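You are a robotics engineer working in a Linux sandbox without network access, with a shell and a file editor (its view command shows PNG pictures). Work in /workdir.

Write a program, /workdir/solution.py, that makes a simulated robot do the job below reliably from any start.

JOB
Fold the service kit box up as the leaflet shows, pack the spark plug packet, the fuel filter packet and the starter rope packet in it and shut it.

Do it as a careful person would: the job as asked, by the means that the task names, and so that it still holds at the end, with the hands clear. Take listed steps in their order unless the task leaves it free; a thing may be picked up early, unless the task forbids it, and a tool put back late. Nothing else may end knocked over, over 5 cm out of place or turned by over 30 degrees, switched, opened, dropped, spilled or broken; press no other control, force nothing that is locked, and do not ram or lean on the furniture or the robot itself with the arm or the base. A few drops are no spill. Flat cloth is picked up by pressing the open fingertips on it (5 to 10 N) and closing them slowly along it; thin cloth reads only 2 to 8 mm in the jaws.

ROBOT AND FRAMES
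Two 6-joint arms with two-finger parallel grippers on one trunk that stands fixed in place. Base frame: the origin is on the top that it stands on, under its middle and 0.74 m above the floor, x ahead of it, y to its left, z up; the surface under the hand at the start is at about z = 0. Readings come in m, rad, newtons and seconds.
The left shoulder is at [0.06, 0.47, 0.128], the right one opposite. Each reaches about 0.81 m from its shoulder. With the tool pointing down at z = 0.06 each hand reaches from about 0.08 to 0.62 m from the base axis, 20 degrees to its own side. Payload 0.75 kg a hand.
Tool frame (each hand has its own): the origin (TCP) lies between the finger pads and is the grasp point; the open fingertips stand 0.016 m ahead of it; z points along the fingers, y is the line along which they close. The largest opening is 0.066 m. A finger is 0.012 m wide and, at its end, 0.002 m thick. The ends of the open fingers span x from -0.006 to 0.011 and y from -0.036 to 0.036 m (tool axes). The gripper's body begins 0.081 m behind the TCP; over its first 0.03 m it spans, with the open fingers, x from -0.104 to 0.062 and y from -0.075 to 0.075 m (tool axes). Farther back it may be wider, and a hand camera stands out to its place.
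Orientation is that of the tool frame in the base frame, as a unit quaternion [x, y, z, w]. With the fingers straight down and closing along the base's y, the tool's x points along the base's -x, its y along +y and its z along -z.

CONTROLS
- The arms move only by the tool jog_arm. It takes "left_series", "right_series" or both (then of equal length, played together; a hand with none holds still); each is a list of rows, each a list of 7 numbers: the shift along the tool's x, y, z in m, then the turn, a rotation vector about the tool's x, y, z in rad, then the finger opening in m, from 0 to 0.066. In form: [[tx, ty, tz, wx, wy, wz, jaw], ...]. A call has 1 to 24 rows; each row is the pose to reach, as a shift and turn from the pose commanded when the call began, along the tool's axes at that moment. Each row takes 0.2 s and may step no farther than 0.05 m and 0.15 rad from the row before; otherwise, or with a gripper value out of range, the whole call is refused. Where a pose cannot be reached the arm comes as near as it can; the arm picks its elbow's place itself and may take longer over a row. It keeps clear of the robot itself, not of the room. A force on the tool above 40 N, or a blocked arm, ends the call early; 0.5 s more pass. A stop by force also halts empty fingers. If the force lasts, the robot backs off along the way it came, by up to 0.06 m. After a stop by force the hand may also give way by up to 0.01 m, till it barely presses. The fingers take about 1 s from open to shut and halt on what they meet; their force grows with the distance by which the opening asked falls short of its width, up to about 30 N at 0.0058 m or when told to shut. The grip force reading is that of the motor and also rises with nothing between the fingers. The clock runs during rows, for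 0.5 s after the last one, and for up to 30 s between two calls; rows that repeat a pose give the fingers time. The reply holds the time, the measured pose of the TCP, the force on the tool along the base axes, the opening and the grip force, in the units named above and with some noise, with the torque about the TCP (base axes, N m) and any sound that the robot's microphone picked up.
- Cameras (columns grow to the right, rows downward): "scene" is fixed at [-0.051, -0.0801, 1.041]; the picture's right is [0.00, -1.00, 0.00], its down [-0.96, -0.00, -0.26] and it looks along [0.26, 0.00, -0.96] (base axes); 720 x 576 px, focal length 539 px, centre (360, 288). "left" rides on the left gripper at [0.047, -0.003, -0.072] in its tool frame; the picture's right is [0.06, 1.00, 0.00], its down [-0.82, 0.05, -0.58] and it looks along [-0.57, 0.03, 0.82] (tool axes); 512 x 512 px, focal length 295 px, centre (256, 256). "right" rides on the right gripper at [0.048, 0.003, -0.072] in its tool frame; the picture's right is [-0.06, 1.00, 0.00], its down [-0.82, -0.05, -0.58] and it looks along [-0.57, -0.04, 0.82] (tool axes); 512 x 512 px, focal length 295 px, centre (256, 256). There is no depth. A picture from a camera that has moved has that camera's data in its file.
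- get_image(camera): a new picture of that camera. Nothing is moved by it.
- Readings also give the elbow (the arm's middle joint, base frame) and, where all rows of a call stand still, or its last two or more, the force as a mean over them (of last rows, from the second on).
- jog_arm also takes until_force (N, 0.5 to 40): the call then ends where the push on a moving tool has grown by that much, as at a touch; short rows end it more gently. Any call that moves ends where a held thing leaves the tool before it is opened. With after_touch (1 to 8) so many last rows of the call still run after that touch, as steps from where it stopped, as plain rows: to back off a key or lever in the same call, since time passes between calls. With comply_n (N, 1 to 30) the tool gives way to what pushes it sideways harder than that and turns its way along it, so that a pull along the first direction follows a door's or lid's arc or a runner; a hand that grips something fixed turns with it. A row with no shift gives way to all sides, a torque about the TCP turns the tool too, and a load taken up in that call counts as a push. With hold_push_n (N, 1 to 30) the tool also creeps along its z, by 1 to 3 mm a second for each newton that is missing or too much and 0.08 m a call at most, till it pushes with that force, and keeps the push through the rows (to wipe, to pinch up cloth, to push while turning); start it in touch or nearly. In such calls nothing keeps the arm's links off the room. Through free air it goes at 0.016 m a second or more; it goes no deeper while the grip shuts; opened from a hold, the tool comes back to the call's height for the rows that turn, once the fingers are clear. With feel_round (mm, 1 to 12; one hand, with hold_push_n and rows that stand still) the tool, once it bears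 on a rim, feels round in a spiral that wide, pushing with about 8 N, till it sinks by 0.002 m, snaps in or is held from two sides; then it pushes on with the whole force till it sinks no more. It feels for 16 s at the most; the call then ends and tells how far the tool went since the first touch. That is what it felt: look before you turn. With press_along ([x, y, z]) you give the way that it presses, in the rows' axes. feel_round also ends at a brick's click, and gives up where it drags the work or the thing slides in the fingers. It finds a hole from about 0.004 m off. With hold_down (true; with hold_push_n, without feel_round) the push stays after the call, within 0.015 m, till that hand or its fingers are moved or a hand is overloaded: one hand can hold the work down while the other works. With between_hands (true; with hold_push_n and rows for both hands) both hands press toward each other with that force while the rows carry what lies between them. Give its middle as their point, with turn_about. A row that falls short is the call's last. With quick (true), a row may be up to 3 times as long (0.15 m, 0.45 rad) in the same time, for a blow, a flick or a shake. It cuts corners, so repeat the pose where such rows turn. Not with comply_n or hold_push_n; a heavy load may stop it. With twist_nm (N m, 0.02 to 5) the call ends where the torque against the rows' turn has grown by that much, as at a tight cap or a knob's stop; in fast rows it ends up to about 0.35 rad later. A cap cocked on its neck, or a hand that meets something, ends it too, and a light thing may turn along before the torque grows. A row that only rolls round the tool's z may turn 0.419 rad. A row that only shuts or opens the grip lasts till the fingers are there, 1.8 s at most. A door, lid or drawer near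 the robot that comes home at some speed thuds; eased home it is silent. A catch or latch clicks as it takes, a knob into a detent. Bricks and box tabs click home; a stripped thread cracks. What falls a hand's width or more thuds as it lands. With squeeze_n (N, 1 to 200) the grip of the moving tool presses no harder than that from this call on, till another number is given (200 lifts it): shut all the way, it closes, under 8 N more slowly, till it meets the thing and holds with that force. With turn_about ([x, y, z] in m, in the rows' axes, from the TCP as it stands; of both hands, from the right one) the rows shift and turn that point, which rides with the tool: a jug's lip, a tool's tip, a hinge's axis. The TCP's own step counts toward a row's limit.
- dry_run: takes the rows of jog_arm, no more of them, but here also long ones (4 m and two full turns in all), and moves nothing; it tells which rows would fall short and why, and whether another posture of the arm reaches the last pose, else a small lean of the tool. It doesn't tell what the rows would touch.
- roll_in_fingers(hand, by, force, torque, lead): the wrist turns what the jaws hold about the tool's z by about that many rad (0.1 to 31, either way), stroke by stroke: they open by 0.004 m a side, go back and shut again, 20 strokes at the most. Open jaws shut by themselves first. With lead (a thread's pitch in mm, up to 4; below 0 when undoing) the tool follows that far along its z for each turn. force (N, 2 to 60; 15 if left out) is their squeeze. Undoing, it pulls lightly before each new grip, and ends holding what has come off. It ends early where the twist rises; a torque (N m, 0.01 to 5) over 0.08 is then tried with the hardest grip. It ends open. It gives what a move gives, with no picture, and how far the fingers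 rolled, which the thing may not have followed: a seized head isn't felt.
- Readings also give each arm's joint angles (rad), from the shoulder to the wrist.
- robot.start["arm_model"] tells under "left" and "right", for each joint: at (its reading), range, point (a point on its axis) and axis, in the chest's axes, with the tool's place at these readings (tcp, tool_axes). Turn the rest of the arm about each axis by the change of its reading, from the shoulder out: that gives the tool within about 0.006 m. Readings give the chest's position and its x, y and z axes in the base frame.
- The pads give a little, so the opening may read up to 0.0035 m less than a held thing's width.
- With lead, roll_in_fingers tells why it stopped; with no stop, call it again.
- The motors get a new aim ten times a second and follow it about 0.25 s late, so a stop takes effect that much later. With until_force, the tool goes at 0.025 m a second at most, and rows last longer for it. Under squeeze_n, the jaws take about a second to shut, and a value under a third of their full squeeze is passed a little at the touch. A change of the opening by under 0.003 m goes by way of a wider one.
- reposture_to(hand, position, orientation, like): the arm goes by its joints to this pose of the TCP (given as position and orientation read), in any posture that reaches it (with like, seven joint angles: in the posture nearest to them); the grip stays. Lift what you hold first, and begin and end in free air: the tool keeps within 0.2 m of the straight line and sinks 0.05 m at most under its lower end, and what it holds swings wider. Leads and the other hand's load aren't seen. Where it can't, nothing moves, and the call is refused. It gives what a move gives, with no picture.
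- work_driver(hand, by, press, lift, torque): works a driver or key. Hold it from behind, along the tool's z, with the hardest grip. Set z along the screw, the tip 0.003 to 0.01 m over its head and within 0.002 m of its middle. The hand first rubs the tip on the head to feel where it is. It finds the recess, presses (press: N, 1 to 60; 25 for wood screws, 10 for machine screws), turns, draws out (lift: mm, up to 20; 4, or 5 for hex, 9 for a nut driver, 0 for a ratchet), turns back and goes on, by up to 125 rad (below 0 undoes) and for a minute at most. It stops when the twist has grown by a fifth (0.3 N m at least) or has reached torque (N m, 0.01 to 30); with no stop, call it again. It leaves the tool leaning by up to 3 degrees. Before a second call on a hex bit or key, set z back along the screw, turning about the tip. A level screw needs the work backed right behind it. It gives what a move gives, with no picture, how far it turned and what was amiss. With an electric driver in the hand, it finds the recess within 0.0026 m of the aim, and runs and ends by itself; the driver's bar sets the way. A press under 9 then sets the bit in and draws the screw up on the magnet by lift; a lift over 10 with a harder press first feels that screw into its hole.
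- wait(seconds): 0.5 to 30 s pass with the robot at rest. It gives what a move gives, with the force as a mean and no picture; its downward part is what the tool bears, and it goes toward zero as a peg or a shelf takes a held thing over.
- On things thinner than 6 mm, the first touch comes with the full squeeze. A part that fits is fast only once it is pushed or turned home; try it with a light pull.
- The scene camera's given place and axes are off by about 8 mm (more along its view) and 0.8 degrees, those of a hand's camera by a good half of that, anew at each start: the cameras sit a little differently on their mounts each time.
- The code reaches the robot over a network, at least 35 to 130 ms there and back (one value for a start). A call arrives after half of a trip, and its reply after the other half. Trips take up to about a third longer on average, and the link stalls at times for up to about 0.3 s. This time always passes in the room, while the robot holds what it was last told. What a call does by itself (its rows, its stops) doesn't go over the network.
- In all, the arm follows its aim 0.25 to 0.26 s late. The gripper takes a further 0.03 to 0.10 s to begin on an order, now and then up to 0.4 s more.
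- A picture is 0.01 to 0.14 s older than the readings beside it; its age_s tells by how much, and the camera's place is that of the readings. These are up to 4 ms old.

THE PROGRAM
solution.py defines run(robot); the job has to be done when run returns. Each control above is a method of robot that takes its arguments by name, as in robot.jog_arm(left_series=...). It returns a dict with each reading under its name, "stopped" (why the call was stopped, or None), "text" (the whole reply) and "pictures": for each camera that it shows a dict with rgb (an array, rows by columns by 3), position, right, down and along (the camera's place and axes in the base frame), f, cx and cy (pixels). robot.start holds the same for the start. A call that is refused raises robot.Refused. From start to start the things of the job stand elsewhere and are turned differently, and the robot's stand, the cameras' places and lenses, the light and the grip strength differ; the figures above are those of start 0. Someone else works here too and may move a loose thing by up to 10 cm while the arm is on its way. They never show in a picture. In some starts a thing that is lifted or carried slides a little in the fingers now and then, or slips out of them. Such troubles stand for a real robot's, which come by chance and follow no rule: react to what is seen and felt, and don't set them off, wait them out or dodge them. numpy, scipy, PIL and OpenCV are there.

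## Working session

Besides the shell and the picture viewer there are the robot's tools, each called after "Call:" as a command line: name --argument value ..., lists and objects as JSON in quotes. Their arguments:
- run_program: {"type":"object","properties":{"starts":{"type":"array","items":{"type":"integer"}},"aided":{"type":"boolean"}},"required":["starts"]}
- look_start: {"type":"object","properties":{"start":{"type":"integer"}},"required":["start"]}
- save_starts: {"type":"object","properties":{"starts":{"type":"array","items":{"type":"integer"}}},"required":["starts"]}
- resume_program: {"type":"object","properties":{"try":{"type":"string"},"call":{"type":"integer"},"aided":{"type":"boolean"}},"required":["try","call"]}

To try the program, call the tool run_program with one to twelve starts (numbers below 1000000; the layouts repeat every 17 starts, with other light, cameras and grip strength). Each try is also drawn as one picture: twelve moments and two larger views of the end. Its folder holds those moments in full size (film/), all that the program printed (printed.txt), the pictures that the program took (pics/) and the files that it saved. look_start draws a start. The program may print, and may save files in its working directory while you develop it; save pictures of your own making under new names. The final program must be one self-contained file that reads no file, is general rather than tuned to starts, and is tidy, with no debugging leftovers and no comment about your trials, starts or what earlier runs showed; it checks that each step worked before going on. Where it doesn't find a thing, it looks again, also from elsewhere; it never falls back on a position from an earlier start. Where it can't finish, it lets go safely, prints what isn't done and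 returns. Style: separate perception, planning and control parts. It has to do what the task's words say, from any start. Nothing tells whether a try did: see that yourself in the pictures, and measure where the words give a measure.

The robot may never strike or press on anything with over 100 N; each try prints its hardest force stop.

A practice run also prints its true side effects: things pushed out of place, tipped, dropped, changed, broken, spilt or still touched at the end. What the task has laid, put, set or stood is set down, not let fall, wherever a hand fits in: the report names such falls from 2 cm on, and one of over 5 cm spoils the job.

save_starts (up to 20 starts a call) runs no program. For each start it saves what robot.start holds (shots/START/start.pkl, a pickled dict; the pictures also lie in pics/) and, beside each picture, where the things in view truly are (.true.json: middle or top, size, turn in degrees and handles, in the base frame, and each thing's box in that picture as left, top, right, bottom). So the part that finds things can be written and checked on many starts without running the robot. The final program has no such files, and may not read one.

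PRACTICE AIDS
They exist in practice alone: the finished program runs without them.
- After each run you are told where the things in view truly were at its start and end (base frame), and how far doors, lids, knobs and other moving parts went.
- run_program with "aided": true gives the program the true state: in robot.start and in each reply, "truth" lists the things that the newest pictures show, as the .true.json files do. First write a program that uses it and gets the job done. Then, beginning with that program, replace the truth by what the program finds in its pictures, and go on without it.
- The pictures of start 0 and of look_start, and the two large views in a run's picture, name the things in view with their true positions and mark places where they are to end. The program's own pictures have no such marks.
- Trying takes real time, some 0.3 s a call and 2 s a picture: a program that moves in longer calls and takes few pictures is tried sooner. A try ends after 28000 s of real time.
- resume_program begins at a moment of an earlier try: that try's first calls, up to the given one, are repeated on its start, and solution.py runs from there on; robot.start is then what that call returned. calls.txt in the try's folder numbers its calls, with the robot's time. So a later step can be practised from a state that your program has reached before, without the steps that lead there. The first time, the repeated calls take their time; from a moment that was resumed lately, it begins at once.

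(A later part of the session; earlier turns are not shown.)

```bash
cd /workdir && cat src/30_strokes.py
```

```text
# ======================================================================================
# Planning: strokes, the tool paths that fold the carton (all in the carton's frame)
# ======================================================================================

Stroke = namedtuple("Stroke", "legs cost")       # legs: {name: waypoints}, in the order of play
Hold = namedtuple("Hold", "pose cost margin")     # how the other hand presses the carton down meanwhile, with shut fingers
# holds: none if the carton need not be held; shapes: the fold angles on the way, last the angles at rest
Step = namedtuple("Step", "kind panel strokes holds shapes touched")

TILTS = ((0, 0), (18, 0.1), (-18, 0.1), (33, 0.25), (-33, 0.25))      # sideways tilt of the tool in degrees, and its cost
FRONT = ("front wall", "wall top", "inner wall")
SIDES = {"left": -1, "right": 1}


def placed(T, waypoints):
    return [Waypoint(T @ point.pose, point.jaw, T[:3, :3] @ point.force) for point in waypoints]


def leaning(inward, lean, roll, tilt):
    """Tool axes that close along inward, lean back from it and tilt to the side; roll says which finger is inside."""
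    return tool_axes(rotation(inward * tilt) @ (inward * np.sin(lean) - EZ * np.cos(lean)), roll * inward)


def tip_drop(axes):
    """How far the lowest corner of a fingertip lies under the middle of its inner edge."""
    return 0.005 * abs(axes[2, 0]) + 0.002 * abs(axes[2, 1])


def front_angles(wall, rolled):
    """Fold angles from those, in degrees, of the front wall and of the two creases above it together."""
    return {"front wall": wall * DEG, **folded("inner wall", rolled * DEG)}


def at_rest(angles, folds):
    return {**angles, **{name: max(angles[name], rest_after(fold)) for name, fold in folds.items()}}


def folding_force(shape, crease, rest, point):
    """The least force at point that keeps a crease from springing back from its fold in shape to rest."""
    T = panel_pose(shape, crease)
    lever = np.cross(T[:3, :3] @ HINGE_AXES[crease], point - transform(T, PANELS[crease].hinge))
    ears = np.interp(shape[crease], [132 * DEG, 150 * DEG], [0, 0.2]) * crease.endswith("side")      # they bear on the floor
    return lever * (crease_moment(crease, shape[crease], rest) + ears) / (lever @ lever)


def lift_stroke(name, hinge, length, end, push, roll):
    """Lift a panel off the table by friction: the outer fingertip is pushed against its edge and rises."""
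    out, jaw = PANELS[name].outward, 0.062
    axes = leaning(-out, 5 * DEG, roll, 0)

    def at(radius, angle=0.0, height=0.0, push=0.0, down=0.0):
        spoke = out * np.cos(angle) + EZ * np.sin(angle)
        point = hinge * [1, 1, 0] + radius * spoke + (height + tip_drop(axes)) * EZ
        force = np.cross(HINGE_AXES[name], spoke) * crease_moment(name, angle, 0) / length - push * spoke - down * EZ
        return Waypoint(tool_at(point, axes, fingertip(-roll, jaw)), jaw, force)

    clear, touching, rises = length + 0.004, length - 0.001, np.r_[0.0008, 0.002, 0.0033, np.arange(0.005, end * length, 0.002)]
    return {"hover": [at(length + 0.012, height=0.035)._replace(jaw=JAW_OPEN)],
            "reach": [at(length + 0.008, height=0.006), at(clear), at(clear, down=4), at(clear, push=4, down=3),
                      at(touching, push=5, down=4), at(touching, push=8, down=3)],
            "work": [at(touching, push=push, down=3)] + [at(touching, rise / length, push=push) for rise in rises],
            "leave": [at(length + 0.014, 0.8 * end), at(length + 0.014, 0.8 * end, 0.03)]}


def behind(angles, folds, name, edge, depth, lean):
    """Where a leaning fingertip is that bears on a panel's outer face, that deep below the point edge."""
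    overhang = max(0.0, np.pi / 2 - lean - sum(folds.values()))
    point = edge - depth * (PANELS[name].outward * np.cos(overhang) + EZ * np.sin(overhang))
    point = transform(panel_pose({**angles, **folds}, name), point)
    return np.r_[point[:2], max(point[2], 0.003)]


def fold_stroke(angles, panel, edge, depth, schedule, lean, roll, tilt):
    """Fold a lifted panel with the outer finger behind it, that deep below the point edge.
    The schedule lists the folds to pass through, each with the crease that is then giving way."""
    out, narrow = PANELS[panel].outward, max(0.03, depth + 0.01)
    axes = leaning(-out, lean, roll, tilt)

    def at(point, jaw, force=NO_FORCE):
        return Waypoint(tool_at(point + (tip_drop(axes) - 0.001) * EZ, axes, fingertip(-roll, jaw)), jaw, force)

    tips = [behind(angles, folds, panel, edge, depth, lean) for folds, _ in schedule]
    sums = np.array([sum(folds.values()) for folds, _ in schedule])
    first = behind(angles, {part: angles[part] for part in schedule[0][0]}, panel, edge, depth, lean)
    clear = np.r_[first[:2], max(tips[-1][2] + 0.03, 0.075)]
    return {"hover": [at(first + 0.02 * out + (0.034 + depth) * EZ, JAW_OPEN)],
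            "reach": [at(first + 0.016 * out + 0.004 * EZ, JAW_OPEN), at(first + 0.004 * out, JAW_OPEN)],
            "work": [at(tip, np.interp(total, [50 * DEG, 100 * DEG], [JAW_OPEN, narrow]),
                        (0.75 if crease == "wall top" else 1) * folding_force({**angles, **folds}, crease, angles[crease], tip))
                     for tip, total, (folds, crease) in zip(tips, sums, schedule)],
            "back": [at(tips[k], narrow) for k in range(len(sums))[::-2] if 0.56 * sums[-1] < sums[k] <= sums[k:].min()],
            "leave": [at(clear, max(narrow, 0.04)), at(clear + 0.01 * out + 0.02 * EZ, JAW_OPEN)]}


def ear_stroke(angles, name, roll, tilt):
    """Pinch an ear from above, turn it about its crease well past square, and let it spring back."""
    ear, side = PANELS[name], PANELS[name].parent
    up = PANELS[side].outward
    grasp = ear.hinge * [0, 1, 1] + up * (HALF_WIDTH + 0.028) + 0.046 * ear.outward

    def at(side_angle, ear_angle, jaw, back=0.0):
        T = panel_pose({**angles, side: side_angle, name: ear_angle}, name)
        axes = tool_axes(rotation(EZ * tilt) @ -up, roll * EZ)
        return Waypoint(T @ tool_at(grasp + back * up, axes), jaw)

    start, stand, square, end = angles[name], angles[side], 90 * DEG, (172 if angles["inner wall"] > 60 * DEG else 165) * DEG
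    return {"hover": [at(stand, start, JAW_OPEN, 0.05)],
            "reach": [at(stand, start, 0.04)],
            "work": [at(np.interp(k, [0, 4], [stand, square]), e, 0.0) for k, e in enumerate(np.linspace(start, end, 14))],
            "back": [at(square, e, 0.0) for e in np.linspace(end, 95 * DEG, 6)[1:]],
            "leave": [at(square, 90 * DEG, 0.025), at(square, 90 * DEG, 0.025, 0.05)]}


def raise_stroke(angles, wing, end, first_slant, roll):
    """Pinch a wing and swing the lid and the back wall up by it. The wing may pivot between the pads;
    the slant is that of the tool towards the flap."""
    grasp = np.array([PANELS[wing].outward[0] * (WING_HINGE + 0.027), 0.167, CARD / 2])

    def at(wall, slant, jaw, back=0.0):
        lid = panel_pose({**angles, "back wall": wall}, "lid")
        axes = tool_axes(-EZ * np.cos(slant) - EY * np.sin(slant), roll * EX)
        point = transform(crease_turn(wing, angles[wing]), grasp)
        return Waypoint(lid @ pose(point - back * axes[:, 2], axes), jaw)

    start, rest, last_slant = angles["back wall"], rest_after(end) + 6 * DEG, 43 * DEG
    walls = np.linspace(start, end, 13)
    slants = np.minimum(first_slant + walls - start, last_slant)
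    freed = np.interp(rest, walls, slants)
    return {"hover": [at(start, first_slant, JAW_OPEN, 0.06)],
            "reach": [at(start, first_slant, 0.03, 0.03), at(start, first_slant, 0.03)],
            "work": [at(wall, slant, 0.0) for wall, slant in zip(walls, slants)],
            "back": [at(wall, slant, 0.0) for wall, slant in zip(walls[::-1], slants[::-1]) if wall > rest] + [at(rest, freed, 0.0)],
            "leave": [at(rest, freed, 0.02), at(rest, freed, 0.02, 0.06)]}


def flap_stroke(angles, x, lead, roll, tilt):
    """Pinch the raised lid's flap from its free edge and turn it just past square; only a light crease keeps the lid shut.
    The tool comes in turned by lead, and its closing does that much of the fold."""
    def at(fold, jaw, back=0.0):
        axes = tool_axes(rotation(EZ * tilt) @ -EY, roll * EZ)
        return Waypoint(panel_pose({**angles, "flap": fold}, "flap") @ withdrawn(tool_at([x, FLAP_HINGE + 0.011, CARD / 2], axes), back), jaw)

    start, end = angles["flap"] + lead, 102 * DEG
    freed = rest_after(end) + 15 * DEG
    return {"hover": [at(start, JAW_OPEN, 0.06)],
            "reach": [at(start, JAW_OPEN, 0.03), at(start, JAW_OPEN)],
            "work": [at(fold, 0.0) for fold in np.linspace(start, end, 10)],
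            "back": [at(fold, 0.0) for fold in np.linspace(end, freed, 5)[1:]],
            "leave": [at(freed, 0.05), at(freed, 0.05, 0.06)]}


def roll_stroke(angles, x, roll, tilt):
    """Roll the inner wall over with the inner fingertip while the outer one backs the front wall, and pinch it home."""
    def at(wall, rolled, lean, forward=0, down=0, away=0.0):
        T = panel_pose({**angles, **front_angles(wall, rolled)}, "inner wall")
        point = transform(T, [x, np.interp(rolled, (110, 155), (-0.1476, -0.155)), -away])
        jaw = max(point[1] + HALF_DEPTH + CARD / 2, 0.04 * (rolled < 110), 0.008) / np.cos(lean * DEG)
        return Waypoint(tool_at(point, leaning(EY, lean * DEG, roll, tilt), fingertip(roll, jaw)), jaw - 0.002, np.array([0, forward, -down]))

    wall, rolled = angles["front wall"] / DEG, (angles["wall top"] + angles["inner wall"]) / DEG
    rising = [at(wall + t * (88 - wall), rolled + t * (max(rolled, 92) - rolled), 32, 4 * t, 5 * t) for t in np.linspace(0, 1, 7)]
    near, tabs_down = at(wall, rolled, 32, away=0.008), at(89, 160, 0)
    # the tabs catch on the floor, and get past it only when the pinched wall is drawn upwards
    return {"hover": [Waypoint(pose([0, -0.02, 0.035]) @ near.pose, JAW_OPEN)],
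            "reach": [near],
            "work": rising + [at(*state) for state in ((88, 110, 22, 5, 8), (88, 125, 13, 4, 9), (88, 140, 6, 3, 8), (89, 155, 0, 2, 6))],
            "tuck": [Waypoint(tabs_down.pose, 0.0, np.array([0, -0.4, 1]) * pull) for pull in (0, 3, 6, 9, 12, 12, 15, 15, 15)],
            "leave": [Waypoint(at(90, 180, 0).pose, jaw) for jaw in (0.0, 0.03)] + [Waypoint(raised(tabs_down.pose, 0.065), 0.03)]}


def latch_stroke(x, roll, tilt):
    """Press on top of the rolled front wall till its tabs sink into the slots."""
    axes = leaning(EY, 0, roll, tilt)
    T = tool_at([x, -0.057, RIM + 0.001 + tip_drop(axes)], axes)
    return {"hover": [Waypoint(raised(T, 0.06), JAW_OPEN)],
            "reach": [Waypoint(raised(T, 0.02), 0.0), Waypoint(raised(T, 0.004), 0.0)],
            "work": [Waypoint(T, 0.0, -push * EZ) for push in (0, 6, 12, 17, 22, 26, 26, 26)],
            "leave": [Waypoint(T, 0.0), Waypoint(raised(T, 0.05), 0.04)]}


def shut_stroke(angles, x, roll, tilt):
    """Bring the lid over with the outer finger, tuck the flap in with the inner one, and press the lid down."""
    ridge, rest = np.array([x, FLAP_HINGE, -0.002]), angles["flap"] / DEG

    def waypoint(point, lean, jaw, force):
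        axes = leaning(-EY, lean, roll, tilt)
        return Waypoint(tool_at(point + tip_drop(axes) * EZ, axes, fingertip(-roll, jaw)), jaw, force)

    def pushing(wall, lid, lean, away=0.0):
        folds = {"back wall": wall * DEG, "lid": lid * DEG}
        point, crease = behind(angles, folds, "lid", ridge, 0.026, lean), "back wall" if wall < 90 else "lid"
        return waypoint(point + away * EY, lean, JAW_OPEN, 0.6 * folding_force({**angles, **folds}, crease, angles[crease], point))

    def straddling(wall, lid, flap, back, down, push=0.0, slack=0.0):
        """One fingertip on the lid, back mm from the ridge, and one on the flap, down mm from it."""
        shape = {**angles, "back wall": wall * DEG, "lid": lid * DEG, "flap": flap * DEG}
        outer = transform(panel_pose(shape, "lid"), ridge - back / 1000 * EY)
        inner = transform(panel_pose(shape, "flap"), ridge * [1, 1, 0] + down / 1000 * EY)
        force = 0.6 * folding_force(shape, "lid", 0.0, outer) + push * EY
        span = inner - outer
        return waypoint(outer, np.arctan2(span[2], -span[1]), min(np.linalg.norm(span) + slack, JAW_OPEN), force)

    wall, lid = angles["back wall"] / DEG, min(angles["lid"] / DEG + 6, 45)
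    lean = 20 * DEG
    near, down = pushing(wall, angles["lid"] / DEG, lean, 0.022), waypoint(np.array([x, -0.022, RIM + 0.001]), 4 * DEG, 0.05, NO_FORCE)
    return {"hover": [Waypoint(withdrawn(near.pose, 0.085), JAW_OPEN)],
            "reach": [near._replace(force=NO_FORCE)],
            "work": [pushing(a, lid, lean) for a in np.linspace(wall, 91, 7)] + [pushing(91, a, lean) for a in np.linspace(lid, 50, 6)[1:]],
            "tuck": ([straddling(90 - 6 * t, 50 + 12 * t, rest + t * (106 - rest), 26 + 12 * t, 26 + 5 * t, 4 * t) for t in np.linspace(0, 1, 5)]
                     + [straddling(84, 70, 107, 38, 30, 4), straddling(84, 76, 106, 38, 28, 4), straddling(85, 79, 102, 38, 21, 3)]),
            "home": [straddling(86, 82, 98, 38, 15, 2), straddling(87, 85, 90, 36, 7, 0, 0.008), down._replace(force=-4 * EZ)],
            "leave": [down, Waypoint(raised(down.pose, 0.02), JAW_OPEN), Waypoint(raised(down.pose, 0.09), JAW_OPEN)]}


def press_stroke(x, roll, tilt):
    """Press down a lid whose flap is tucked in."""
    axes = leaning(EY, 0, roll, tilt)
    T = tool_at([x, -0.025, RIM + 0.001 + tip_drop(axes)], axes)
    return {"hover": [Waypoint(raised(T, 0.08), JAW_OPEN)],
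            "home": [Waypoint(raised(T, 0.04), 0.0), Waypoint(T, 0.0, -4 * EZ)],
            "leave": [Waypoint(T, 0.0), Waypoint(raised(T, 0.08), 0.04)]}


def pointing_down(bearing, lean, quarter_turns):
    return rotation(bearing * DEG * EZ) @ rotation((180 + lean) * DEG * EY) @ rotation(quarter_turns * np.pi / 2 * EZ)


def flat_holds(xs, ys):
    """Ways to press the fingertips on level card, at a grid of points given in mm."""
    holds = []
    for lean, spacing in ((0, 360), (22, 45), (38, 30), (52, 30)):
        for bearing, roll in itertools.product(range(0, 360, spacing), range(4)):
            axes = pointing_down(bearing, lean, roll)
            corner = TIP - np.sign(axes[2].round(2)) * [0.005, 0.002, 0]
            holds += [Hold(tool_at([x / 1000, y / 1000, CARD], axes, corner), lean / 400, 0.004) for x in xs for y in ys]
    return holds


def wall_holds():
    """Ways to press the fingertips on an end of the front wall, with their edge level across its top."""
    holds = []
    for s, turn, lean, roll in itertools.product((-1, 1), (-20, 0, 20, 38), (35, 48, 60), (1, -1)):
        inward = rotation(-s * turn * DEG * EZ) @ (-s * EX)
        point = np.array([s * 0.086, -0.0575, RIM]) + 0.002 * rotation(np.cross(inward, EZ) * lean * DEG) @ inward
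        holds.append(Hold(tool_at(point, leaning(inward, lean * DEG, roll, 0)), lean / 600 + abs(turn) / 300, 0.004))
    return holds


def _flap_site(name):
    """Hinge point, length, places along the edge to work at, and hold points for a panel that starts on the table."""
    hinge, s = PANELS[name].hinge, PANELS[name].outward[0]
    if name in FRONT:
        return PANELS["front wall"].hinge, 0.0992, (0, -0.022, 0.022), flat_holds((-45, 0, 45), (-10, 25))
    if name.endswith("wing"):
        return hinge + 0.015 * EY, 0.0395, (0,), flat_holds((0, -35 * s, -65 * s), (140, 190))
    return hinge, 0.0474, (0, -0.03, 0.03), flat_holds((-10 * s, -45 * s), (-35, 0, 35))


def lift_step(angles, name):
    hinge, length, places, holds = _flap_site(name)
    # pushed harder, the front would buckle at its upper crease, which would then take all of the roll
    end, push, fold = (45 * DEG, 7.5, 36 * DEG) if name in FRONT else (40 * DEG, 15, 40 * DEG)
    strokes = [Stroke(lift_stroke(name, hinge + along * HINGE_AXES[name], length, end, push, roll), abs(along))
               for along in places for roll in (1, -1)]
    return Step("lift", name, strokes, holds, [angles, {**angles, name: end}, at_rest(angles, {name: fold})], family(name))


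def fold_step(angles, name):
    (hinge, length, places, holds), out = _flap_site(name), PANELS[name].outward
    wall, rolled, depth = angles["front wall"] / DEG, fold_of(angles, "inner wall") / DEG, 0.011
    if name == "front wall":
        schedule = [(front_angles(a, rolled + min(2 * (a - wall), 18)), name) for a in np.linspace(wall, 90, 13)]
    elif name == "inner wall":      # close to the wall top, the finger bends the lower of its creases
        schedule, depth = [(front_angles(a, rolled + (a - wall) / 6), "front wall") for a in np.linspace(wall, 91, 6)], 0.031
        schedule += [(front_angles(91, b), "wall top") for b in np.linspace(min(rolled + 20, 90), 106, 7)]
    else:
        first, *others = (146, 132, 146, 156, 134, 150, 158, 164) if name.endswith("side") else (170,)
        schedule = [({name: a}, name) for a in np.r_[np.linspace(angles[name], first * DEG, 13), np.array(others) * DEG]]
    edge, panel = hinge * [1, 1, 0] + length * out, "inner wall" if name in FRONT else name
    strokes = [Stroke(fold_stroke(angles, panel, edge + along * HINGE_AXES[name], depth, schedule, lean * DEG, roll, tilt * DEG),
                      cost + abs(along) + (lean - 32) / 200)
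               for along in places for lean in (32, 45) for roll in (1, -1) for tilt, cost in TILTS[:3]]
    shapes = [{**angles, **folds} for folds, _ in schedule[::3]] + [at_rest(angles, schedule[-1][0])]
    if name.endswith("side"):      # the floor sets the ears back
        shapes[-1].update({ear: -35 * DEG for ear in family(name) - {name}})
    return Step("fold", name, strokes, holds, shapes, family(name) | set(schedule[0][0]))


def ear_step(angles, name):
    s, side = PANELS[PANELS[name].parent].outward[0], PANELS[name].parent
    holds = flat_holds((-10 * s, -45 * s), (-30, 0, 30)) + flat_holds((-50, 0, 50), [88, 140, 190] + [-135, -88] * int(angles["front wall"] < 3 * DEG))
    strokes = [Stroke(ear_stroke(angles, name, roll, tilt * DEG), cost) for roll in (1, -1) for tilt, cost in TILTS]
    shapes = [{**angles, name: a} for a in np.r_[np.linspace(angles[name], 165 * DEG, 6), 84 * DEG]]
    return Step("pinch", name, strokes, holds, shapes, {name, side})


def raise_step(angles, name):
    end = 86 * DEG
    strokes = [Stroke(raise_stroke(angles, side + " wing", end, slant * DEG, roll), (43 - slant) / 300)
               for side in SIDES for slant in (43, 15, -10) for roll in (1, -1)]
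    shapes = [{**angles, name: a} for a in np.r_[np.linspace(angles[name], end, 6), rest_after(end)]]
    return Step("pinch", name, strokes, flat_holds((-40, -15, 15, 40), (0, 15, 30)), shapes, family(name))


def flap_step(angles, name):
    strokes = [Stroke(flap_stroke(angles, x, lead * DEG, roll, tilt * DEG), cost + abs(x) + lead / 200)
               for x in (0, -0.025, 0.025) for lead in (0, 15, 28) for roll in (1, -1) for tilt, cost in TILTS]
    shapes = [{**angles, name: a} for a in np.r_[np.linspace(angles[name], 102 * DEG, 6), rest_after(102 * DEG)]]
    return Step("pinch", name, strokes, [], shapes, {name})


def roll_step(angles, name):
    strokes = [Stroke(roll_stroke(angles, x, roll, tilt * DEG), cost + abs(x))
               for x in (0, -0.015, 0.015) for roll in (1, -1) for tilt, cost in TILTS]
    shapes = [angles] + [{**angles, **front_angles(wall, rolled)} for wall, rolled in ((66, 72), (88, 92), (88, 140), (90, 180))]
    shapes.append({**angles, **front_angles(90, 180), **{part: 88 * DEG for part in PANELS if part.endswith(("side", "front ear"))}})
    return Step("roll", name, strokes, flat_holds((-50, -20, 20, 50), (10, 25)), shapes,
                set(FRONT) | {"left front ear", "right front ear"})


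def latch_step(angles, name):
    strokes = [Stroke(latch_stroke(x, roll, tilt * DEG), cost + abs(x)) for x in (0, -0.04, 0.04) for roll in (1, -1) for tilt, cost in TILTS]
    return Step("latch", name, strokes, flat_holds((-50, -20, 20, 50), (10, 25, 140)), [angles, {**angles, **front_angles(90, 180)}],
                set(FRONT) | {"left front ear", "right front ear"})


def shut_step(angles, name):
    if lid_slope(angles) < 14 * DEG:
        strokes = [Stroke(press_stroke(x, roll, tilt * DEG), cost + abs(x)) for x in (0, -0.03, 0.03) for roll in (1, -1) for tilt, cost in TILTS]
        return Step("press_home", name, strokes, [], [angles, {**angles, **tucked(90 * DEG, 0)}], family("back wall"))
    strokes = [Stroke(shut_stroke(angles, x, roll, tilt * DEG), cost + abs(x))
               for x in (0, -0.025, 0.025) for roll in (1, -1) for tilt, cost in TILTS]
    shapes = [angles, {**angles, "back wall": angles["back wall"] / 2 + 45 * DEG}]
    shapes += [{**angles, "back wall": 90 * DEG, "lid": max(a * DEG, angles["lid"])} for a in (0, 22, 45, 90)]
    shapes[-1:-1] = [{**shapes[-1], "lid": 62 * DEG}]
    shapes[-1]["flap"] = 88 * DEG
    return Step("shut", name, strokes, wall_holds(), shapes, family("back wall"))


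Handle = namedtuple("Handle", "hover grip pinch cost")


def handles(angles):
    """Ways to slide the carton: both fingertips pressed on a small flat panel, or a pinch on a side wall."""
    found, lid_flat = [], angles["back wall"] + angles["lid"] < 3 * DEG
    for side, s in SIDES.items():
        spots = [((0.107, -0.087), 0), ((0.107, 0.086), 0)] if abs(angles[side + " side"]) < 3 * DEG else []
        spots += [((0.122, 0.177), 0.3)] if lid_flat and angles[side + " wing"] < 3 * DEG else []
        for ((x, y), cost), roll, (tilt, extra) in itertools.product(spots, (1, -1), TILTS):
            axes = leaning(EY, 0, roll, tilt * DEG)
            T = tool_at([s * x, y, CARD + tip_drop(axes)], axes)
            found.append(Handle(Waypoint(raised(T, 0.04), JAW_OPEN), Waypoint(T, 0.044, -14 * EZ), False, cost + extra))
        for y, roll, (tilt, extra) in itertools.product((0, -0.025, 0.025) * int(angles[side + " side"] > 55 * DEG), (1, -1), TILTS):
            wall = panel_pose(angles, side + " side")
            axes = tool_axes(rotation(EZ * tilt * DEG) @ (-s * EX), roll * EZ)
            hover, grip = (wall @ tool_at([s * (HALF_WIDTH + height), y, CARD / 2], axes) for height in (0.08, 0.025))
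            found.append(Handle(Waypoint(hover, 0.045), Waypoint(grip, 0.03), True, extra + 4 * abs(y)))
    return found


def grasps(size):
    """Tool poses that take a packet, in its own frame, each with the width between the pads and a cost."""
    poses, widths, costs = [], [], []
    for closing, width, extra in ((EY, size[1], 0), (EX, size[0], 0.25))[:1 + (size[0] < 0.058)]:
        for roll, lean, (skew, cost) in itertools.product((1, -1), (0, 16, -16, 32, -32, 46, -46), ((0, 0), (14, 0.3), (-14, 0.3))):
            axes = rotation(skew * DEG * EZ) @ leaning(closing, 0, roll, lean * DEG)
            poses.append(tool_at([0, 0, 0.004 + tip_drop(axes) - 0.007 * axes[2, 2]], axes, TIP - 0.007 * EZ))
            widths.append(width)
            costs.append(extra + cost + abs(lean) / 150)
    return np.array(poses), np.array(widths), np.array(costs)


def slots(name):
    """Poses for a packet in the carton, and their costs: side by side, and clear of the front, where the flap swings in."""
    best = {"starter rope": -0.006, "fuel filter": 0.048, "spark plug": -0.056}[name]
    places = np.array([(x, 0.005, yaw) for x in (best, best - 0.006, best + 0.006, -0.056, -0.028, 0, 0.028, 0.056) for yaw in (np.pi / 2, -np.pi / 2)])
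    return pose(CARD * EZ) @ table_pose(*places.T), np.minimum(10 * np.abs(places[:, 0] - best), 0.5)


def in_carton(packet):
    """Whether a packet, placed in the carton's frame, lies on the floor and out of the way of the wings and the flap."""
    x, y, _ = transform(table_pose(*packet.place), cuboid_corners(packet.size)).T
    return np.abs(x).max() < 0.084 and y.min() > -0.044 and y.max() < 0.058


def next_moves(angles, tries, latched):
    """The steps, as maker and panel, of which any may come next; none once the carton is ready to be packed.
    tries counts the steps made so far, and latched tells that the front's tabs are home."""
    degrees = {name: fold_of(angles, name) / DEG for name in PANELS}
    front_ears, back_ears = ([side + end for side in SIDES] for end in (" front ear", " back ear"))

    def creasing(names, good, bearable):
        return [(lift_step if degrees[name] < 5 else fold_step, name) for name in names
                if degrees[name] < (good if tries[fold_step, name] < 3 else bearable)]

    def turning_in(names, good, bearable):
        return [(ear_step, name) for name in names if degrees[name] < (good if tries[ear_step, name] < 2 + 2 * latched else bearable)]

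    wall, rolled = degrees["front wall"], degrees["inner wall"]
    if is_rolled(angles):
        if not latched and tries[latch_step, "inner wall"] < 3:
            return [(latch_step, "inner wall")]
        if degrees["back wall"] < 25:
            return turning_in(back_ears, 83, 77) + creasing([side + " wing" for side in SIDES], 86, 80) or [(raise_step, "back wall")]
        return [(flap_step, "flap")] * bool(degrees["flap"] < (40 if tries[flap_step, "flap"] < 3 else 30))
    sides = [side + " side" for side in SIDES if max(degrees[side + " front ear"], degrees[side + " back ear"]) < 40]
    if wall < 28:
        front = lift_step if 2 * wall + rolled < (12 if tries[lift_step, "front wall"] < 4 else 6) else fold_step, "front wall"
    else:
        front = fold_step if rolled < 30 or not tries[fold_step, "inner wall"] else roll_step, "inner wall"
    return creasing(sides, 83, 74) or turning_in(front_ears + back_ears, 76 if wall < 5 else 60, 60) or [front]


def scans_after(step):
    """The panels to measure after a step, parents first, each with the range in which its fold may lie."""
    ranges = {step.panel: (-50 if step.panel.endswith("ear") else -3, 100 if step.panel in ("back wall", "lid") else 115)}
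    if step.panel in FRONT:
        ranges = dict(zip(FRONT, ((-3, 70), (0, 29), (-3, 60)) if step.panel == "front wall" else ((20, 97), (0, 99), (-3, 125))))
    if step.panel == "flap":
        ranges = {"back wall": (15, 55), "lid": (-12, 25), "flap": (-3, 90)}
    if step.panel == "lid":
        ranges = {"back wall": (20, 96), "lid": (-3, 100), "flap": (20, 110)}
    if step.kind == "fold" and step.panel.endswith("side"):
        ranges.update({ear: (-60, 25) for ear in sorted(family(step.panel) - {step.panel})})
    return {name: np.array(limits) * DEG for name, limits in ranges.items()}
```

```bash
cd /workdir && cat src/20_perception.py
```

```text
# ======================================================================================
# Perception: the carton, and with it the errors of the arms and cameras
# ======================================================================================


class View:
    """One picture with its camera's data as given, and the maps drawn from it."""

    DIRECTIONS = 8

    def __init__(self, camera, picture, joints=None, tool=None):
        self.camera, self.joints, self.tool = camera, joints, tool
        axes = np.column_stack([picture["right"], picture["down"], picture["along"]])
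        self.given = pose(picture["position"], Rotation.from_matrix(axes).as_matrix())
        self.f, self.centre = picture["f"], np.array([picture["cx"], picture["cy"]]) - 0.5
        self.rgb = np.ascontiguousarray(picture["rgb"])
        self.size = np.array(self.rgb.shape[1::-1])
        r, g, b = self.logarithms(1.5)
        brightness, tint = self.rgb.max(2), np.maximum(np.abs(r - b), 1.6 * np.abs(r - g))
        self.robot = grown(opened((brightness < 72) & (tint < 0.33) | (brightness < 120) & (tint < 0.21), 2), 3)
        # wood, paper and robot are alike in this mix of colours, in any light; card stands out
        yellowness = 2 * g - r - b
        self.card = (yellowness > np.percentile(yellowness, 25) + 0.06) & (r - g > 0.03) & ~self.robot

    def logarithms(self, blur):
        return np.moveaxis(np.log(cv2.GaussianBlur(np.float32(self.rgb), (0, 0), blur) + 10), 2, 0)

    def edge_distances(self):
        """For each direction, the distance from each pixel to the nearest edge on card that runs across that direction."""
        r, g, b = self.logarithms(0.7)
        dx, dy = (cv2.Sobel(np.dstack([(r + g) / 2, 2 * (g - b), 0 * b]), -1, *order, scale=125) for order in ((1, 0), (0, 1)))
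        edges = (cv2.Canny(np.int16(dx), np.int16(dy), 28, 55, L2gradient=True) > 0) & grown(self.card, 3)
        doubled = np.arctan2(2 * (dx * dy).sum(2), (dx * dx - dy * dy).sum(2))
        return np.array([cv2.distanceTransform(np.uint8(~(edges & (np.cos(doubled - 2 * np.pi * k / self.DIRECTIONS) > 0.72))), cv2.DIST_L2, 3)
                         for k in range(self.DIRECTIONS)], np.float16)

    def project(self, eye, points):
        """Pixels of points seen from the camera pose eye; points behind it land far outside."""
        p = (points - eye[:3, 3]) @ eye[:3, :3]
        return np.where(p[..., 2:] > 0.01, self.f * p[..., :2] / np.maximum(p[..., 2:], 0.01) + self.centre, -1e4)

    def on_plane(self, eye, pixels, z):
        rays = lifted((np.asarray(pixels, float) - self.centre) / self.f, 1.0) @ eye[:3, :3].T
        return eye[:3, 3] + rays * (z - eye[2, 3]) / np.minimum(rays[..., 2:], -1e-3)

    def shows(self, pixels, border=3):
        return ((pixels > border) & (pixels < self.size - 1 - border)).all(-1)

    def cells(self, pixels):
        """Rows and columns of pixels, and which of them are in the picture and not on the robot."""
        columns, rows = np.moveaxis(np.clip(pixels + 0.5, 0, self.size - 1).astype(int), -1, 0)
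        return rows, columns, self.shows(pixels) & ~self.robot[rows, columns]

    def votes(self, mask, pixels):
        """1 for pixels in the mask, -1 for others, and 0 for those that cannot be seen."""
        rows, columns, clear = self.cells(pixels)
        return (2.0 * mask[rows, columns] - 1) * clear

    def edge_votes(self, pixels, normals, within):
        """Like votes, for lying within so many pixels of an edge that runs across normals."""
        rows, columns, clear = self.cells(pixels)
        directions = np.round(np.arctan2(normals[..., 1], normals[..., 0]) * self.DIRECTIONS / np.pi).astype(int) % self.DIRECTIONS
        return (1 - 1.6 * np.minimum(np.float32(self.edge_distances[directions, rows, columns]) / within, 1) ** 2) * clear

    def pose_jacobian(self, eye, points):
        """Change of each pixel with a small shift and turn of the camera along its own axes."""
        x, y, z = ((points - eye[:3, 3]) @ eye[:3, :3]).T
        x, y, o = x / z, y / z, np.zeros_like(z)
        return self.f * np.stack([np.stack([-1 / z, o, x / z, x * y, -1 - x * x, y], -1),
                                  np.stack([o, -1 / z, y / z, 1 + y * y, -x * y, -x], -1)], 1)

    def find_steps(self, pixels, normals, reach):
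        """Distance along each normal to the likeliest step in colour, and how clear that step is."""
        offsets = np.arange(-reach - 1.5, reach + 1.6, 0.5)
        lines = (pixels[:, None] + offsets[:, None] * normals[:, None])[:, :, None] + np.outer([-2, 0, 2], [-1, 1]) * normals[:, None, None, ::-1]
        lines = np.float32(lines).reshape(len(pixels), -1, 2)
        colours = cv2.remap(np.float32(self.rgb), lines[..., 0], lines[..., 1], cv2.INTER_LINEAR, borderMode=cv2.BORDER_REPLICATE)
        values = colours.reshape(len(pixels), -1, 3, 3).mean(2) @ np.array([[0.25, 0.25, 0], [0.5, 0.5, -1.2]]).T
        steps = np.linalg.norm(values[:, 2:] - values[:, :-2], axis=-1) / (values[..., 0].mean(1, keepdims=True) + 10)
        before, here, after, offsets = steps[:, :-2], steps[:, 1:-1], steps[:, 2:], offsets[2:-2]
        appeal = np.where((here >= before) & (here > after), np.minimum(here, 0.25), 0) * np.exp(-2 * (offsets / reach) ** 2)
        best = np.arange(len(pixels)), appeal.argmax(1)
        curve = np.minimum(before[best] - 2 * here[best] + after[best], -1e-6)
        return offsets[best[1]] + 0.25 * np.clip((before[best] - after[best]) / curve, -1, 1), here[best] * (appeal[best] > 0)


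def grown(mask, pixels):
    return cv2.dilate(np.uint8(mask), np.ones((2 * pixels + 1,) * 2)) > 0


def opened(mask, pixels):
    return cv2.morphologyEx(np.uint8(mask), cv2.MORPH_OPEN, np.ones((2 * pixels + 1,) * 2)) > 0


def nudge(step):
    return pose(step[:3], rotation(step[3:]))


def pose_step(A, B):
    D = inverse(A) @ B
    return np.r_[D[:3, 3], rotation_vector(D[:3, :3])]


Edges = namedtuple("Edges", "points panels pixels normals weights")


def projected(view, eye, points, tangents, panels):
    """Edge points as they lie in the picture; points that crowd together in it weigh less."""
    pixels = view.project(eye, points)
    along = view.project(eye, points + Shape.SPACING * tangents) - pixels
    return Edges(points, panels, pixels, unit(along[..., ::-1] * [1, -1]), np.minimum(np.linalg.norm(along, axis=-1) / 4, 1))


def chosen(edges, which):
    return Edges(*(column[which] for column in edges))


def _blank_lines(spacing):
    """Points on both borders of each cut edge and each crease: position, tangent, panel's number, and the side of the crease."""
    rows = []
    for number, (name, panel) in enumerate(PANELS.items()):
        lines = [(panel.cut, z, 0) for z in (0.0, CARD) if panel.cut]
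        if panel.parent:
            axis = HINGE_AXES[name][:2]
            span = (panel.outline - panel.hinge[:2])[(panel.outline - panel.hinge[:2]) @ panel.outward[:2] < 0.002] @ axis
            lines += [([panel.hinge[:2] + np.outer([span.min(), span.max()], axis)], CARD / 2, side) for side in (1, -1)]
        for segments, z, side in lines:
            points, tangents = along_segments(segments, spacing)
            rows.append(np.column_stack([lifted(points, z), lifted(tangents, 0.0), np.tile([number, side], (len(points), 1))]))
    rows = np.vstack(rows)
    return rows[:, :3], rows[:, 3:6], rows[:, 6].astype(int), rows[:, 7]


def _blank_map():
    """The number of the panel at each square millimetre of the flat blank."""
    grid = (np.stack(np.meshgrid(np.arange(600), np.arange(600), indexing="ij"), -1) - 299.5) / 1000
    numbers = np.full((600, 600), -1, np.int8)
    for number, panel in enumerate(PANELS.values()):
        numbers[inside_outline(panel.outline, grid)] = number
    return numbers


class Shape:
    """The carton at given fold angles, as a camera would see it."""

    SPACING = 0.004
    POINTS, TANGENTS, OWNERS, CREASE_SIDES = _blank_lines(SPACING)
    OUTWARD = np.array([panel.outward for panel in PANELS.values()])[OWNERS]
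    MAP = _blank_map()
    GROUND = lifted(np.stack(np.meshgrid(np.arange(-0.18, 0.181, 0.012), np.arange(-0.2, 0.301, 0.012)), -1).reshape(-1, 2), 0.0)

    def __init__(self, angles):
        self.folds, self.poses = np.array([angles[name] for name in PANELS]), np.array(list(panel_poses(angles).values()))

    def hides(self, eye, points):
        """Which points have a panel between them and the camera."""
        local = (np.vstack([eye[:3, 3], points]) - self.poses[:, None, :3, 3]) @ self.poses[:, :3, :3] - CARD / 2 * EZ
        panels, crossing = np.nonzero(local[:, :1, 2] * local[:, 1:, 2] < 0)
        a, b = local[panels, 0], local[panels, crossing + 1]
        x, y = np.clip((a + (b - a) * a[:, 2:] / (a[:, 2:] - b[:, 2:]))[:, :2] * 1000 + 300, 0, 599).astype(int).T
        return np.bincount(crossing[self.MAP[x, y] == panels], minlength=len(points)) > 0

    def edges(self, view, eye, names=PANELS):
        """The cut edges and bent creases of the named panels that the camera sees."""
        half = self.folds[self.OWNERS] / 2
        keep = np.array([name in names for name in PANELS])[self.OWNERS] & ((self.CREASE_SIDES == 0) | (np.abs(half) > 12 * DEG))
        half, sides, poses = half[keep, None], self.CREASE_SIDES[keep, None], self.poses[self.OWNERS[keep]]
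        corner = CARD / 2 / np.where(sides * half > 0, np.maximum(np.cos(half), 0.5), 1)
        flat = self.POINTS[keep] + sides * corner * (self.OUTWARD[keep] * np.sin(half) + EZ * np.cos(half))
        points, tangents = (np.einsum("nij,nj->ni", poses[:, :3, :3], vectors) for vectors in (flat, self.TANGENTS[keep]))
        edges = projected(view, eye, points + poses[:, :3, 3], tangents, self.OWNERS[keep])
        edges = chosen(edges, view.cells(edges.pixels)[2])
        return chosen(edges, ~self.hides(eye, edges.points))

    @classmethod
    def support(cls, view, eye, folds, name):
        """For each row of fold angles, how much of a panel's cut edges lies on edges in the picture."""
        own = np.flatnonzero((cls.OWNERS == NUMBERS[name]) & (cls.CREASE_SIDES == 0))[::3]
        T = panel_pose(dict(zip(PANELS, folds.T)), name)
        points, tangents = (vectors[own] @ np.swapaxes(T[:, :3, :3], 1, 2) for vectors in (cls.POINTS, cls.TANGENTS))
        edges = projected(view, eye, points + T[:, None, :3, 3], tangents, None)
        return (np.maximum(view.edge_votes(edges.pixels, edges.normals, 4), -0.1) * edges.weights).sum(1)

    def probes(self, eye):
        """Points that must show card (sign 1), and points of the table round about that must not (sign -1)."""
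        faces = np.vstack([transform(T, lifted(FACE_POINTS[name], CARD / 2)) for T, name in zip(self.poses, PANELS)])
        ground = self.GROUND[~self.hides(eye, self.GROUND)]
        ground = ground[cdist(ground[:, :2], faces[::3, :2]).min(1) < 0.05]
        return np.vstack([faces, ground]), np.r_[np.ones(len(faces)), -np.ones(len(ground))]

    def levers(self, edges):
        """How each edge point moves with each fold angle."""
        axes = np.array([T[:3, :3] @ HINGE_AXES[name] for T, name in zip(self.poses, PANELS)])
        hinges = np.array([transform(T, panel.hinge) for T, panel in zip(self.poses, PANELS.values())])
        return np.cross(axes, edges.points[:, None] - hinges) * CARRIES.T[edges.panels, :, None]


def scan_folds(sightings, angles, scans):
    """The folds that lay the edges of some panels best on those in the pictures, and whether they stand out from all others.
    sightings are views with the cameras' poses in the carton's frame; scans gives each panel's range, parents first.
    A beam search that ignores what is hidden is followed by a closer look at its best finds, and at tucked-in lids, whose cut edges are all hidden."""
    def votes_for(folds):
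        shape, votes = Shape(dict(zip(PANELS, folds))), np.zeros(len(PANELS))
        for view, eye in sightings:
            edges = shape.edges(view, eye, moving)
            votes += np.bincount(edges.panels, view.edge_votes(edges.pixels, edges.normals, 3) * edges.weights, len(PANELS))
        return votes.sum()

    beam, scores, moving = np.array([[angles[name] for name in PANELS]]), np.zeros(1), set().union(*map(family, scans))
    for name, (low, high) in scans.items():
        grid = np.arange(low, high, {"back wall": 1, "lid": 1, "wall top": 14}.get(name, 1.5) * DEG)
        beam, scores = np.repeat(beam, len(grid), 0), np.repeat(scores, len(grid))
        beam[:, NUMBERS[name]] = np.resize(grid, len(beam))
        own = family(name).difference(*(family(other) for other in scans if other in family(name) - {name}))
        for (view, eye), part in itertools.product(sightings, own):
            scores += np.concatenate([Shape.support(view, eye, folds, part) for folds in np.array_split(beam, 1 + len(beam) // 2000)])
        beam, scores = (column[np.argsort(-scores)[:500]] for column in (beam, scores))
    guesses = [tucked(wall * DEG, slope * DEG) for wall in (86, 88, 90) for slope in np.arange(-4, 21, 1.5)]
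    guesses = [guess for guess in guesses if all(name in scans and fold < scans[name][1] for name, fold in guess.items())]
    beam = np.vstack([[{**angles, **guess}[name] for name in PANELS] for guess in guesses] + [beam])
    corners = np.concatenate([panel_pose(dict(zip(PANELS, beam.T)), name) @ lifted(lifted(PANELS[name].outline, 0.0), 1.0).T for name in scans], -1)
    finds = list(range(len(guesses) + 1))
    for k in range(len(beam)):
        if len(finds) < 60 + len(guesses) and np.abs(corners[finds] - corners[k]).max((1, 2)).min() > 0.0025:
            finds.append(k)
    votes = np.array([votes_for(beam[k]) for k in finds])
    best = finds[votes.argmax()]
    rival = np.where(np.linalg.norm(corners[finds] - corners[best], axis=1).max(1) > 0.01, votes, 0).max()
    return {name: beam[best, NUMBERS[name]] for name in scans}, 0.9 * votes.max() > rival + 10


def _finger_edges():
    """Outline of the open fingertips in the tool frame, running so that the picture's normals point away from them."""
    lines = [((8.5, 33, 15.5), (-1.5, 33, 15.5)), ((-2, 33, 13), (-6.8, 33, -14)), ((13.2, 43.6, -8.3), (8.7, 35, 14.3))]
    return along_segments([np.array(line[::-s]) * [1e-3, s * 1e-3, 1e-3] for s in (-1, 1) for line in lines], 0.001)


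class Fit(namedtuple("Fit", "state covariance matched share")):
    """A proposed estimate, and the number and share of edge points that bear it out."""

    @property
    def good(self):
        return self.matched > 35 and self.share > 0.5


class Estimator:
    """Kalman filter over the arms' joint offsets, the cameras' mounting errors, and the carton's place and fold angles."""

    OFFSETS = {"left": slice(0, 6), "right": slice(12, 18)}
    MOUNT = {"left": slice(6, 12), "right": slice(18, 24), "scene": slice(24, 30)}
    CARTON, FOLDS = slice(30, 33), slice(33, 33 + len(PANELS))
    PICTURE_NOISE = np.r_[[0.0006] * 3, [0.0025] * 3] ** 2
    FINGER_EDGES = _finger_edges()

    def __init__(self):
        arm = [0.015, 0.012, 0.012, 0.04, 0.04, 0.04, 0.004, 0.004, 0.006, 0.007, 0.007, 0.007]
        self.covariance = np.diag(np.array(arm + arm + [0.008, 0.008, 0.016, 0.012, 0.012, 0.012, 1, 1, 1] + [0.001] * len(PANELS)) ** 2)
        self.state = np.zeros(len(self.covariance))

    @property
    def carton(self):
        return table_pose(*self.state[self.CARTON])

    @property
    def angles(self):
        return self._angles(self.state)

    def _angles(self, state):
        return dict(zip(PANELS, state[self.FOLDS]))

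    def doubt(self, name):
        """Standard deviation of a fold."""
        parts = [self.FOLDS.start + NUMBERS[part] for part in folded(name, 0)]
        return np.sqrt(self.covariance[np.ix_(parts, parts)].sum())

    def offsets(self, hand):
        return self.state[self.OFFSETS[hand]]

    def corrected(self, hand, joints, read_pose, state=None):
        """True pose of something on the hand whose pose is read as read_pose."""
        offsets = (self.state if state is None else state)[self.OFFSETS[hand]]
        return forward(hand, joints + offsets) @ inverse(forward(hand, joints)) @ read_pose

    def eye(self, view, state=None):
        """True pose of the view's camera in the base frame."""
        state = self.state if state is None else state
        eye = view.given @ nudge(state[self.MOUNT[view.camera]])
        return eye if view.camera == "scene" else self.corrected(view.camera, view.joints, eye, state)

    def carton_eye(self, view, state):
        return inverse(table_pose(*state[self.CARTON])) @ self.eye(view, state)

    # ---- what is known without looking ----

    def _assume(self, indices, values, spreads):
        self.state[indices] = values
        self.covariance[indices, :] = self.covariance[:, indices] = 0
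        self.covariance[indices, indices] = np.square(spreads)

    def place_carton(self, place, shift, turn):
        """Take a new guess at the carton's place, that uncertain and unrelated to all else."""
        self._assume(np.r_[self.CARTON], place, [shift, shift, turn])

    def expect_folds(self, angles, spread):
        for name, angle in angles.items():
            self._assume(self.FOLDS.start + NUMBERS[name], angle, spread)

    def loosen(self, shift, turn, fold=0.0):
        """The carton may have moved by about so much; a crease that has been bent may have, too."""
        folds = fold * np.where(np.abs(self.state[self.FOLDS]) > 2 * DEG, 1, 0.3) * (np.arange(len(PANELS)) > 0)
        self.covariance[30:, 30:] += np.diag(np.r_[shift, shift, turn, folds] ** 2)

    # ---- what the pictures tell ----

    def _eye_jacobian(self, predict, view, state):
        eye, H = predict(view, state), np.zeros((6, len(state)))
        for k in np.r_[self.OFFSETS.get(view.camera, slice(0, 0)), self.MOUNT[view.camera], self.CARTON]:
            H[:, k] = pose_step(eye, predict(view, state + 1e-5 * (np.arange(len(state)) == k))) / 1e-5
        return H

    def _aligned(self, view, predict, points, telling, score):
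        """The state that best lays a model on the picture, by a narrowing random search over what is uncertain of the camera's pose.
        score rates many tries at the pixels of points, given their blur; telling are those that the search is laid out for."""
        eye, draw, size = predict(view, self.state), np.random.default_rng(0), len(self.state)
        root = np.linalg.cholesky(self.covariance + 1e-12 * np.eye(size))
        eye_moves = self._eye_jacobian(predict, view, self.state) @ root
        ways = np.linalg.svd((view.pose_jacobian(eye, telling) @ eye_moves).reshape(-1, size), full_matrices=False)[2][:6]
        moves, pixels = view.pose_jacobian(eye, points) @ eye_moves @ ways.T, view.project(eye, points)
        best, scatter = np.zeros(6), np.eye(6) * 2.0
        for _ in range(8):
            tries = np.vstack([best, draw.multivariate_normal(best, scatter, 400)])
            shifts = np.einsum("nij,kj->kni", moves, tries, optimize=True)
            blur = np.sqrt(np.median(shifts.var(0).sum(-1)))
            elite = tries[np.argsort((tries ** 2).sum(1) - score(pixels + shifts, blur))[:30]]
            best, scatter = elite[0], np.cov(elite.T) + 0.05 * scatter
            if blur < 2:
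                break
        return self.state + root @ ways.T @ best

    def _refined(self, view, state, predict, edges_of):
        """Iterated Kalman update from the distances between the model's edges and the picture's, which has a small error
        of its own in the camera's pose."""
        n, jacobian = len(state), self._eye_jacobian(predict, view, state)
        x, mean, prior = np.r_[state, np.zeros(6)], np.r_[self.state, np.zeros(6)], np.diag(np.r_[np.zeros(n), 1 / self.PICTURE_NOISE])
        prior[:n, :n] = np.linalg.inv(self.covariance)
        for reach in (6, 4, 3, 3, 2.5, 2.5):
            eye = predict(view, x[:n]) @ nudge(x[n:])
            edges, levers = edges_of(eye, x[:n])
            if not len(edges.points):
                return Fit(self.state, self.covariance, 0, 0)
            misses, clearness = view.find_steps(edges.pixels, edges.normals, reach)
            own = np.einsum("ni,nij->nj", edges.normals, view.pose_jacobian(eye, edges.points))
            J = np.hstack([own @ jacobian, own])
            J[:, self.FOLDS] = -np.einsum("nj,nkj->nk", own[:, :3], levers @ eye[:3, :3])
            found = edges.weights * np.clip(clearness / 0.05 - 0.8, 0, 1)
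            weights = 0.15 * found / (max(0.6, reach / 3) ** 2 + misses ** 2)
            information = prior + J.T @ (J * weights[:, None])
            x = x + np.linalg.solve(information, prior @ (mean - x) + J.T @ (weights * misses))
        matched = found @ (np.abs(misses) < 1)
        return Fit(x[:n], np.linalg.inv(information)[:n, :n], matched, matched / (edges.weights.sum() + 1))

    def fit_fingers(self, view):
        """What the outline of the open fingertips tells of a hand camera's mounting."""
        def predict(view, state):
            return inverse(view.tool) @ view.given @ nudge(state[self.MOUNT[view.camera]])

        def edges_of(eye, state):
            edges = projected(view, eye, *self.FINGER_EDGES, np.zeros(len(self.FINGER_EDGES[0])))
            return edges, np.zeros((len(edges.points), len(PANELS), 3))

        def score(pixels, blur):
            outside, inside = (light[view.cells(pixels + side * np.clip(blur / 2, 2.5, 9) * edges.normals)[:2]] for side in (1, -1))
            return np.clip((outside - inside) / 0.35, -1, 1).sum(-1)

        edges, light = edges_of(predict(view, self.state), None)[0], np.minimum(view.logarithms(1.0)[0], np.log(130))
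        return self._refined(view, self._aligned(view, predict, edges.points, edges.points, score), predict, edges_of)

    def fit_carton(self, view, unknown=()):
        """What the view would make of the estimate, going by all panels but the unknown ones and those that hang on them."""
        def edges_of(eye, state):
            shape = Shape(self._angles(state))
            edges = shape.edges(view, eye, set(PANELS).difference(*map(family, unknown)))
            return edges, shape.levers(edges)

        def score(pixels, blur):
            return (view.edge_votes(pixels[:, :len(steady.points)], steady.normals, max(2.0, 0.3 * blur)) @ steady.weights
                    + 0.5 * view.votes(view.card, pixels[:, len(steady.points):]) @ signs)

        eye = self.carton_eye(view, self.state)
        steady, (probes, signs) = edges_of(eye, self.state)[0], Shape(self.angles).probes(eye)
        inside = view.shows(view.project(eye, probes), -40)
        steady = chosen(steady, slice(None, None, 1 + len(steady.points) // 250))
        probes, signs = (column[inside][::1 + inside.sum() // 350] for column in (probes, signs))
        state = self.state if len(steady.points) < 12 else self._aligned(
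            view, self.carton_eye, np.vstack([steady.points, probes]), steady.points, score)
        return self._refined(view, state, self.carton_eye, edges_of)

    def confirm(self, views, names):
        """Take over what the views tell, if two or more of them bear out the estimate and fix the folds of these panels."""
        trial, good = copy.deepcopy(self), 0
        for view in views:
            fit = trial.fit_carton(view)
            if fit.good:
                trial.accept(fit)
                good += 1
        sure = good >= 2 and all(trial.doubt(name) < 2 * DEG for name in names if name != "wall top")
        if sure:
            self.accept(trial)
        return sure

    def sensitivity(self, view, tool, name):
        """By how many pixels, all told, a panel's edges would move with its fold, were the view's camera riding on the pose tool."""
        eye, shape = inverse(self.carton) @ tool @ inverse(view.tool) @ view.given, Shape(self.angles)
        edges = shape.edges(view, eye, {name})
        moves = np.einsum("nij,nj->ni", view.pose_jacobian(eye, edges.points)[..., :3], shape.levers(edges)[:, NUMBERS[name]] @ eye[:3, :3])
        return np.sqrt(edges.weights @ (moves * edges.normals).sum(1) ** 2)

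    def accept(self, fit):
        self.state, self.covariance = fit.state, (fit.covariance + fit.covariance.T) / 2
```

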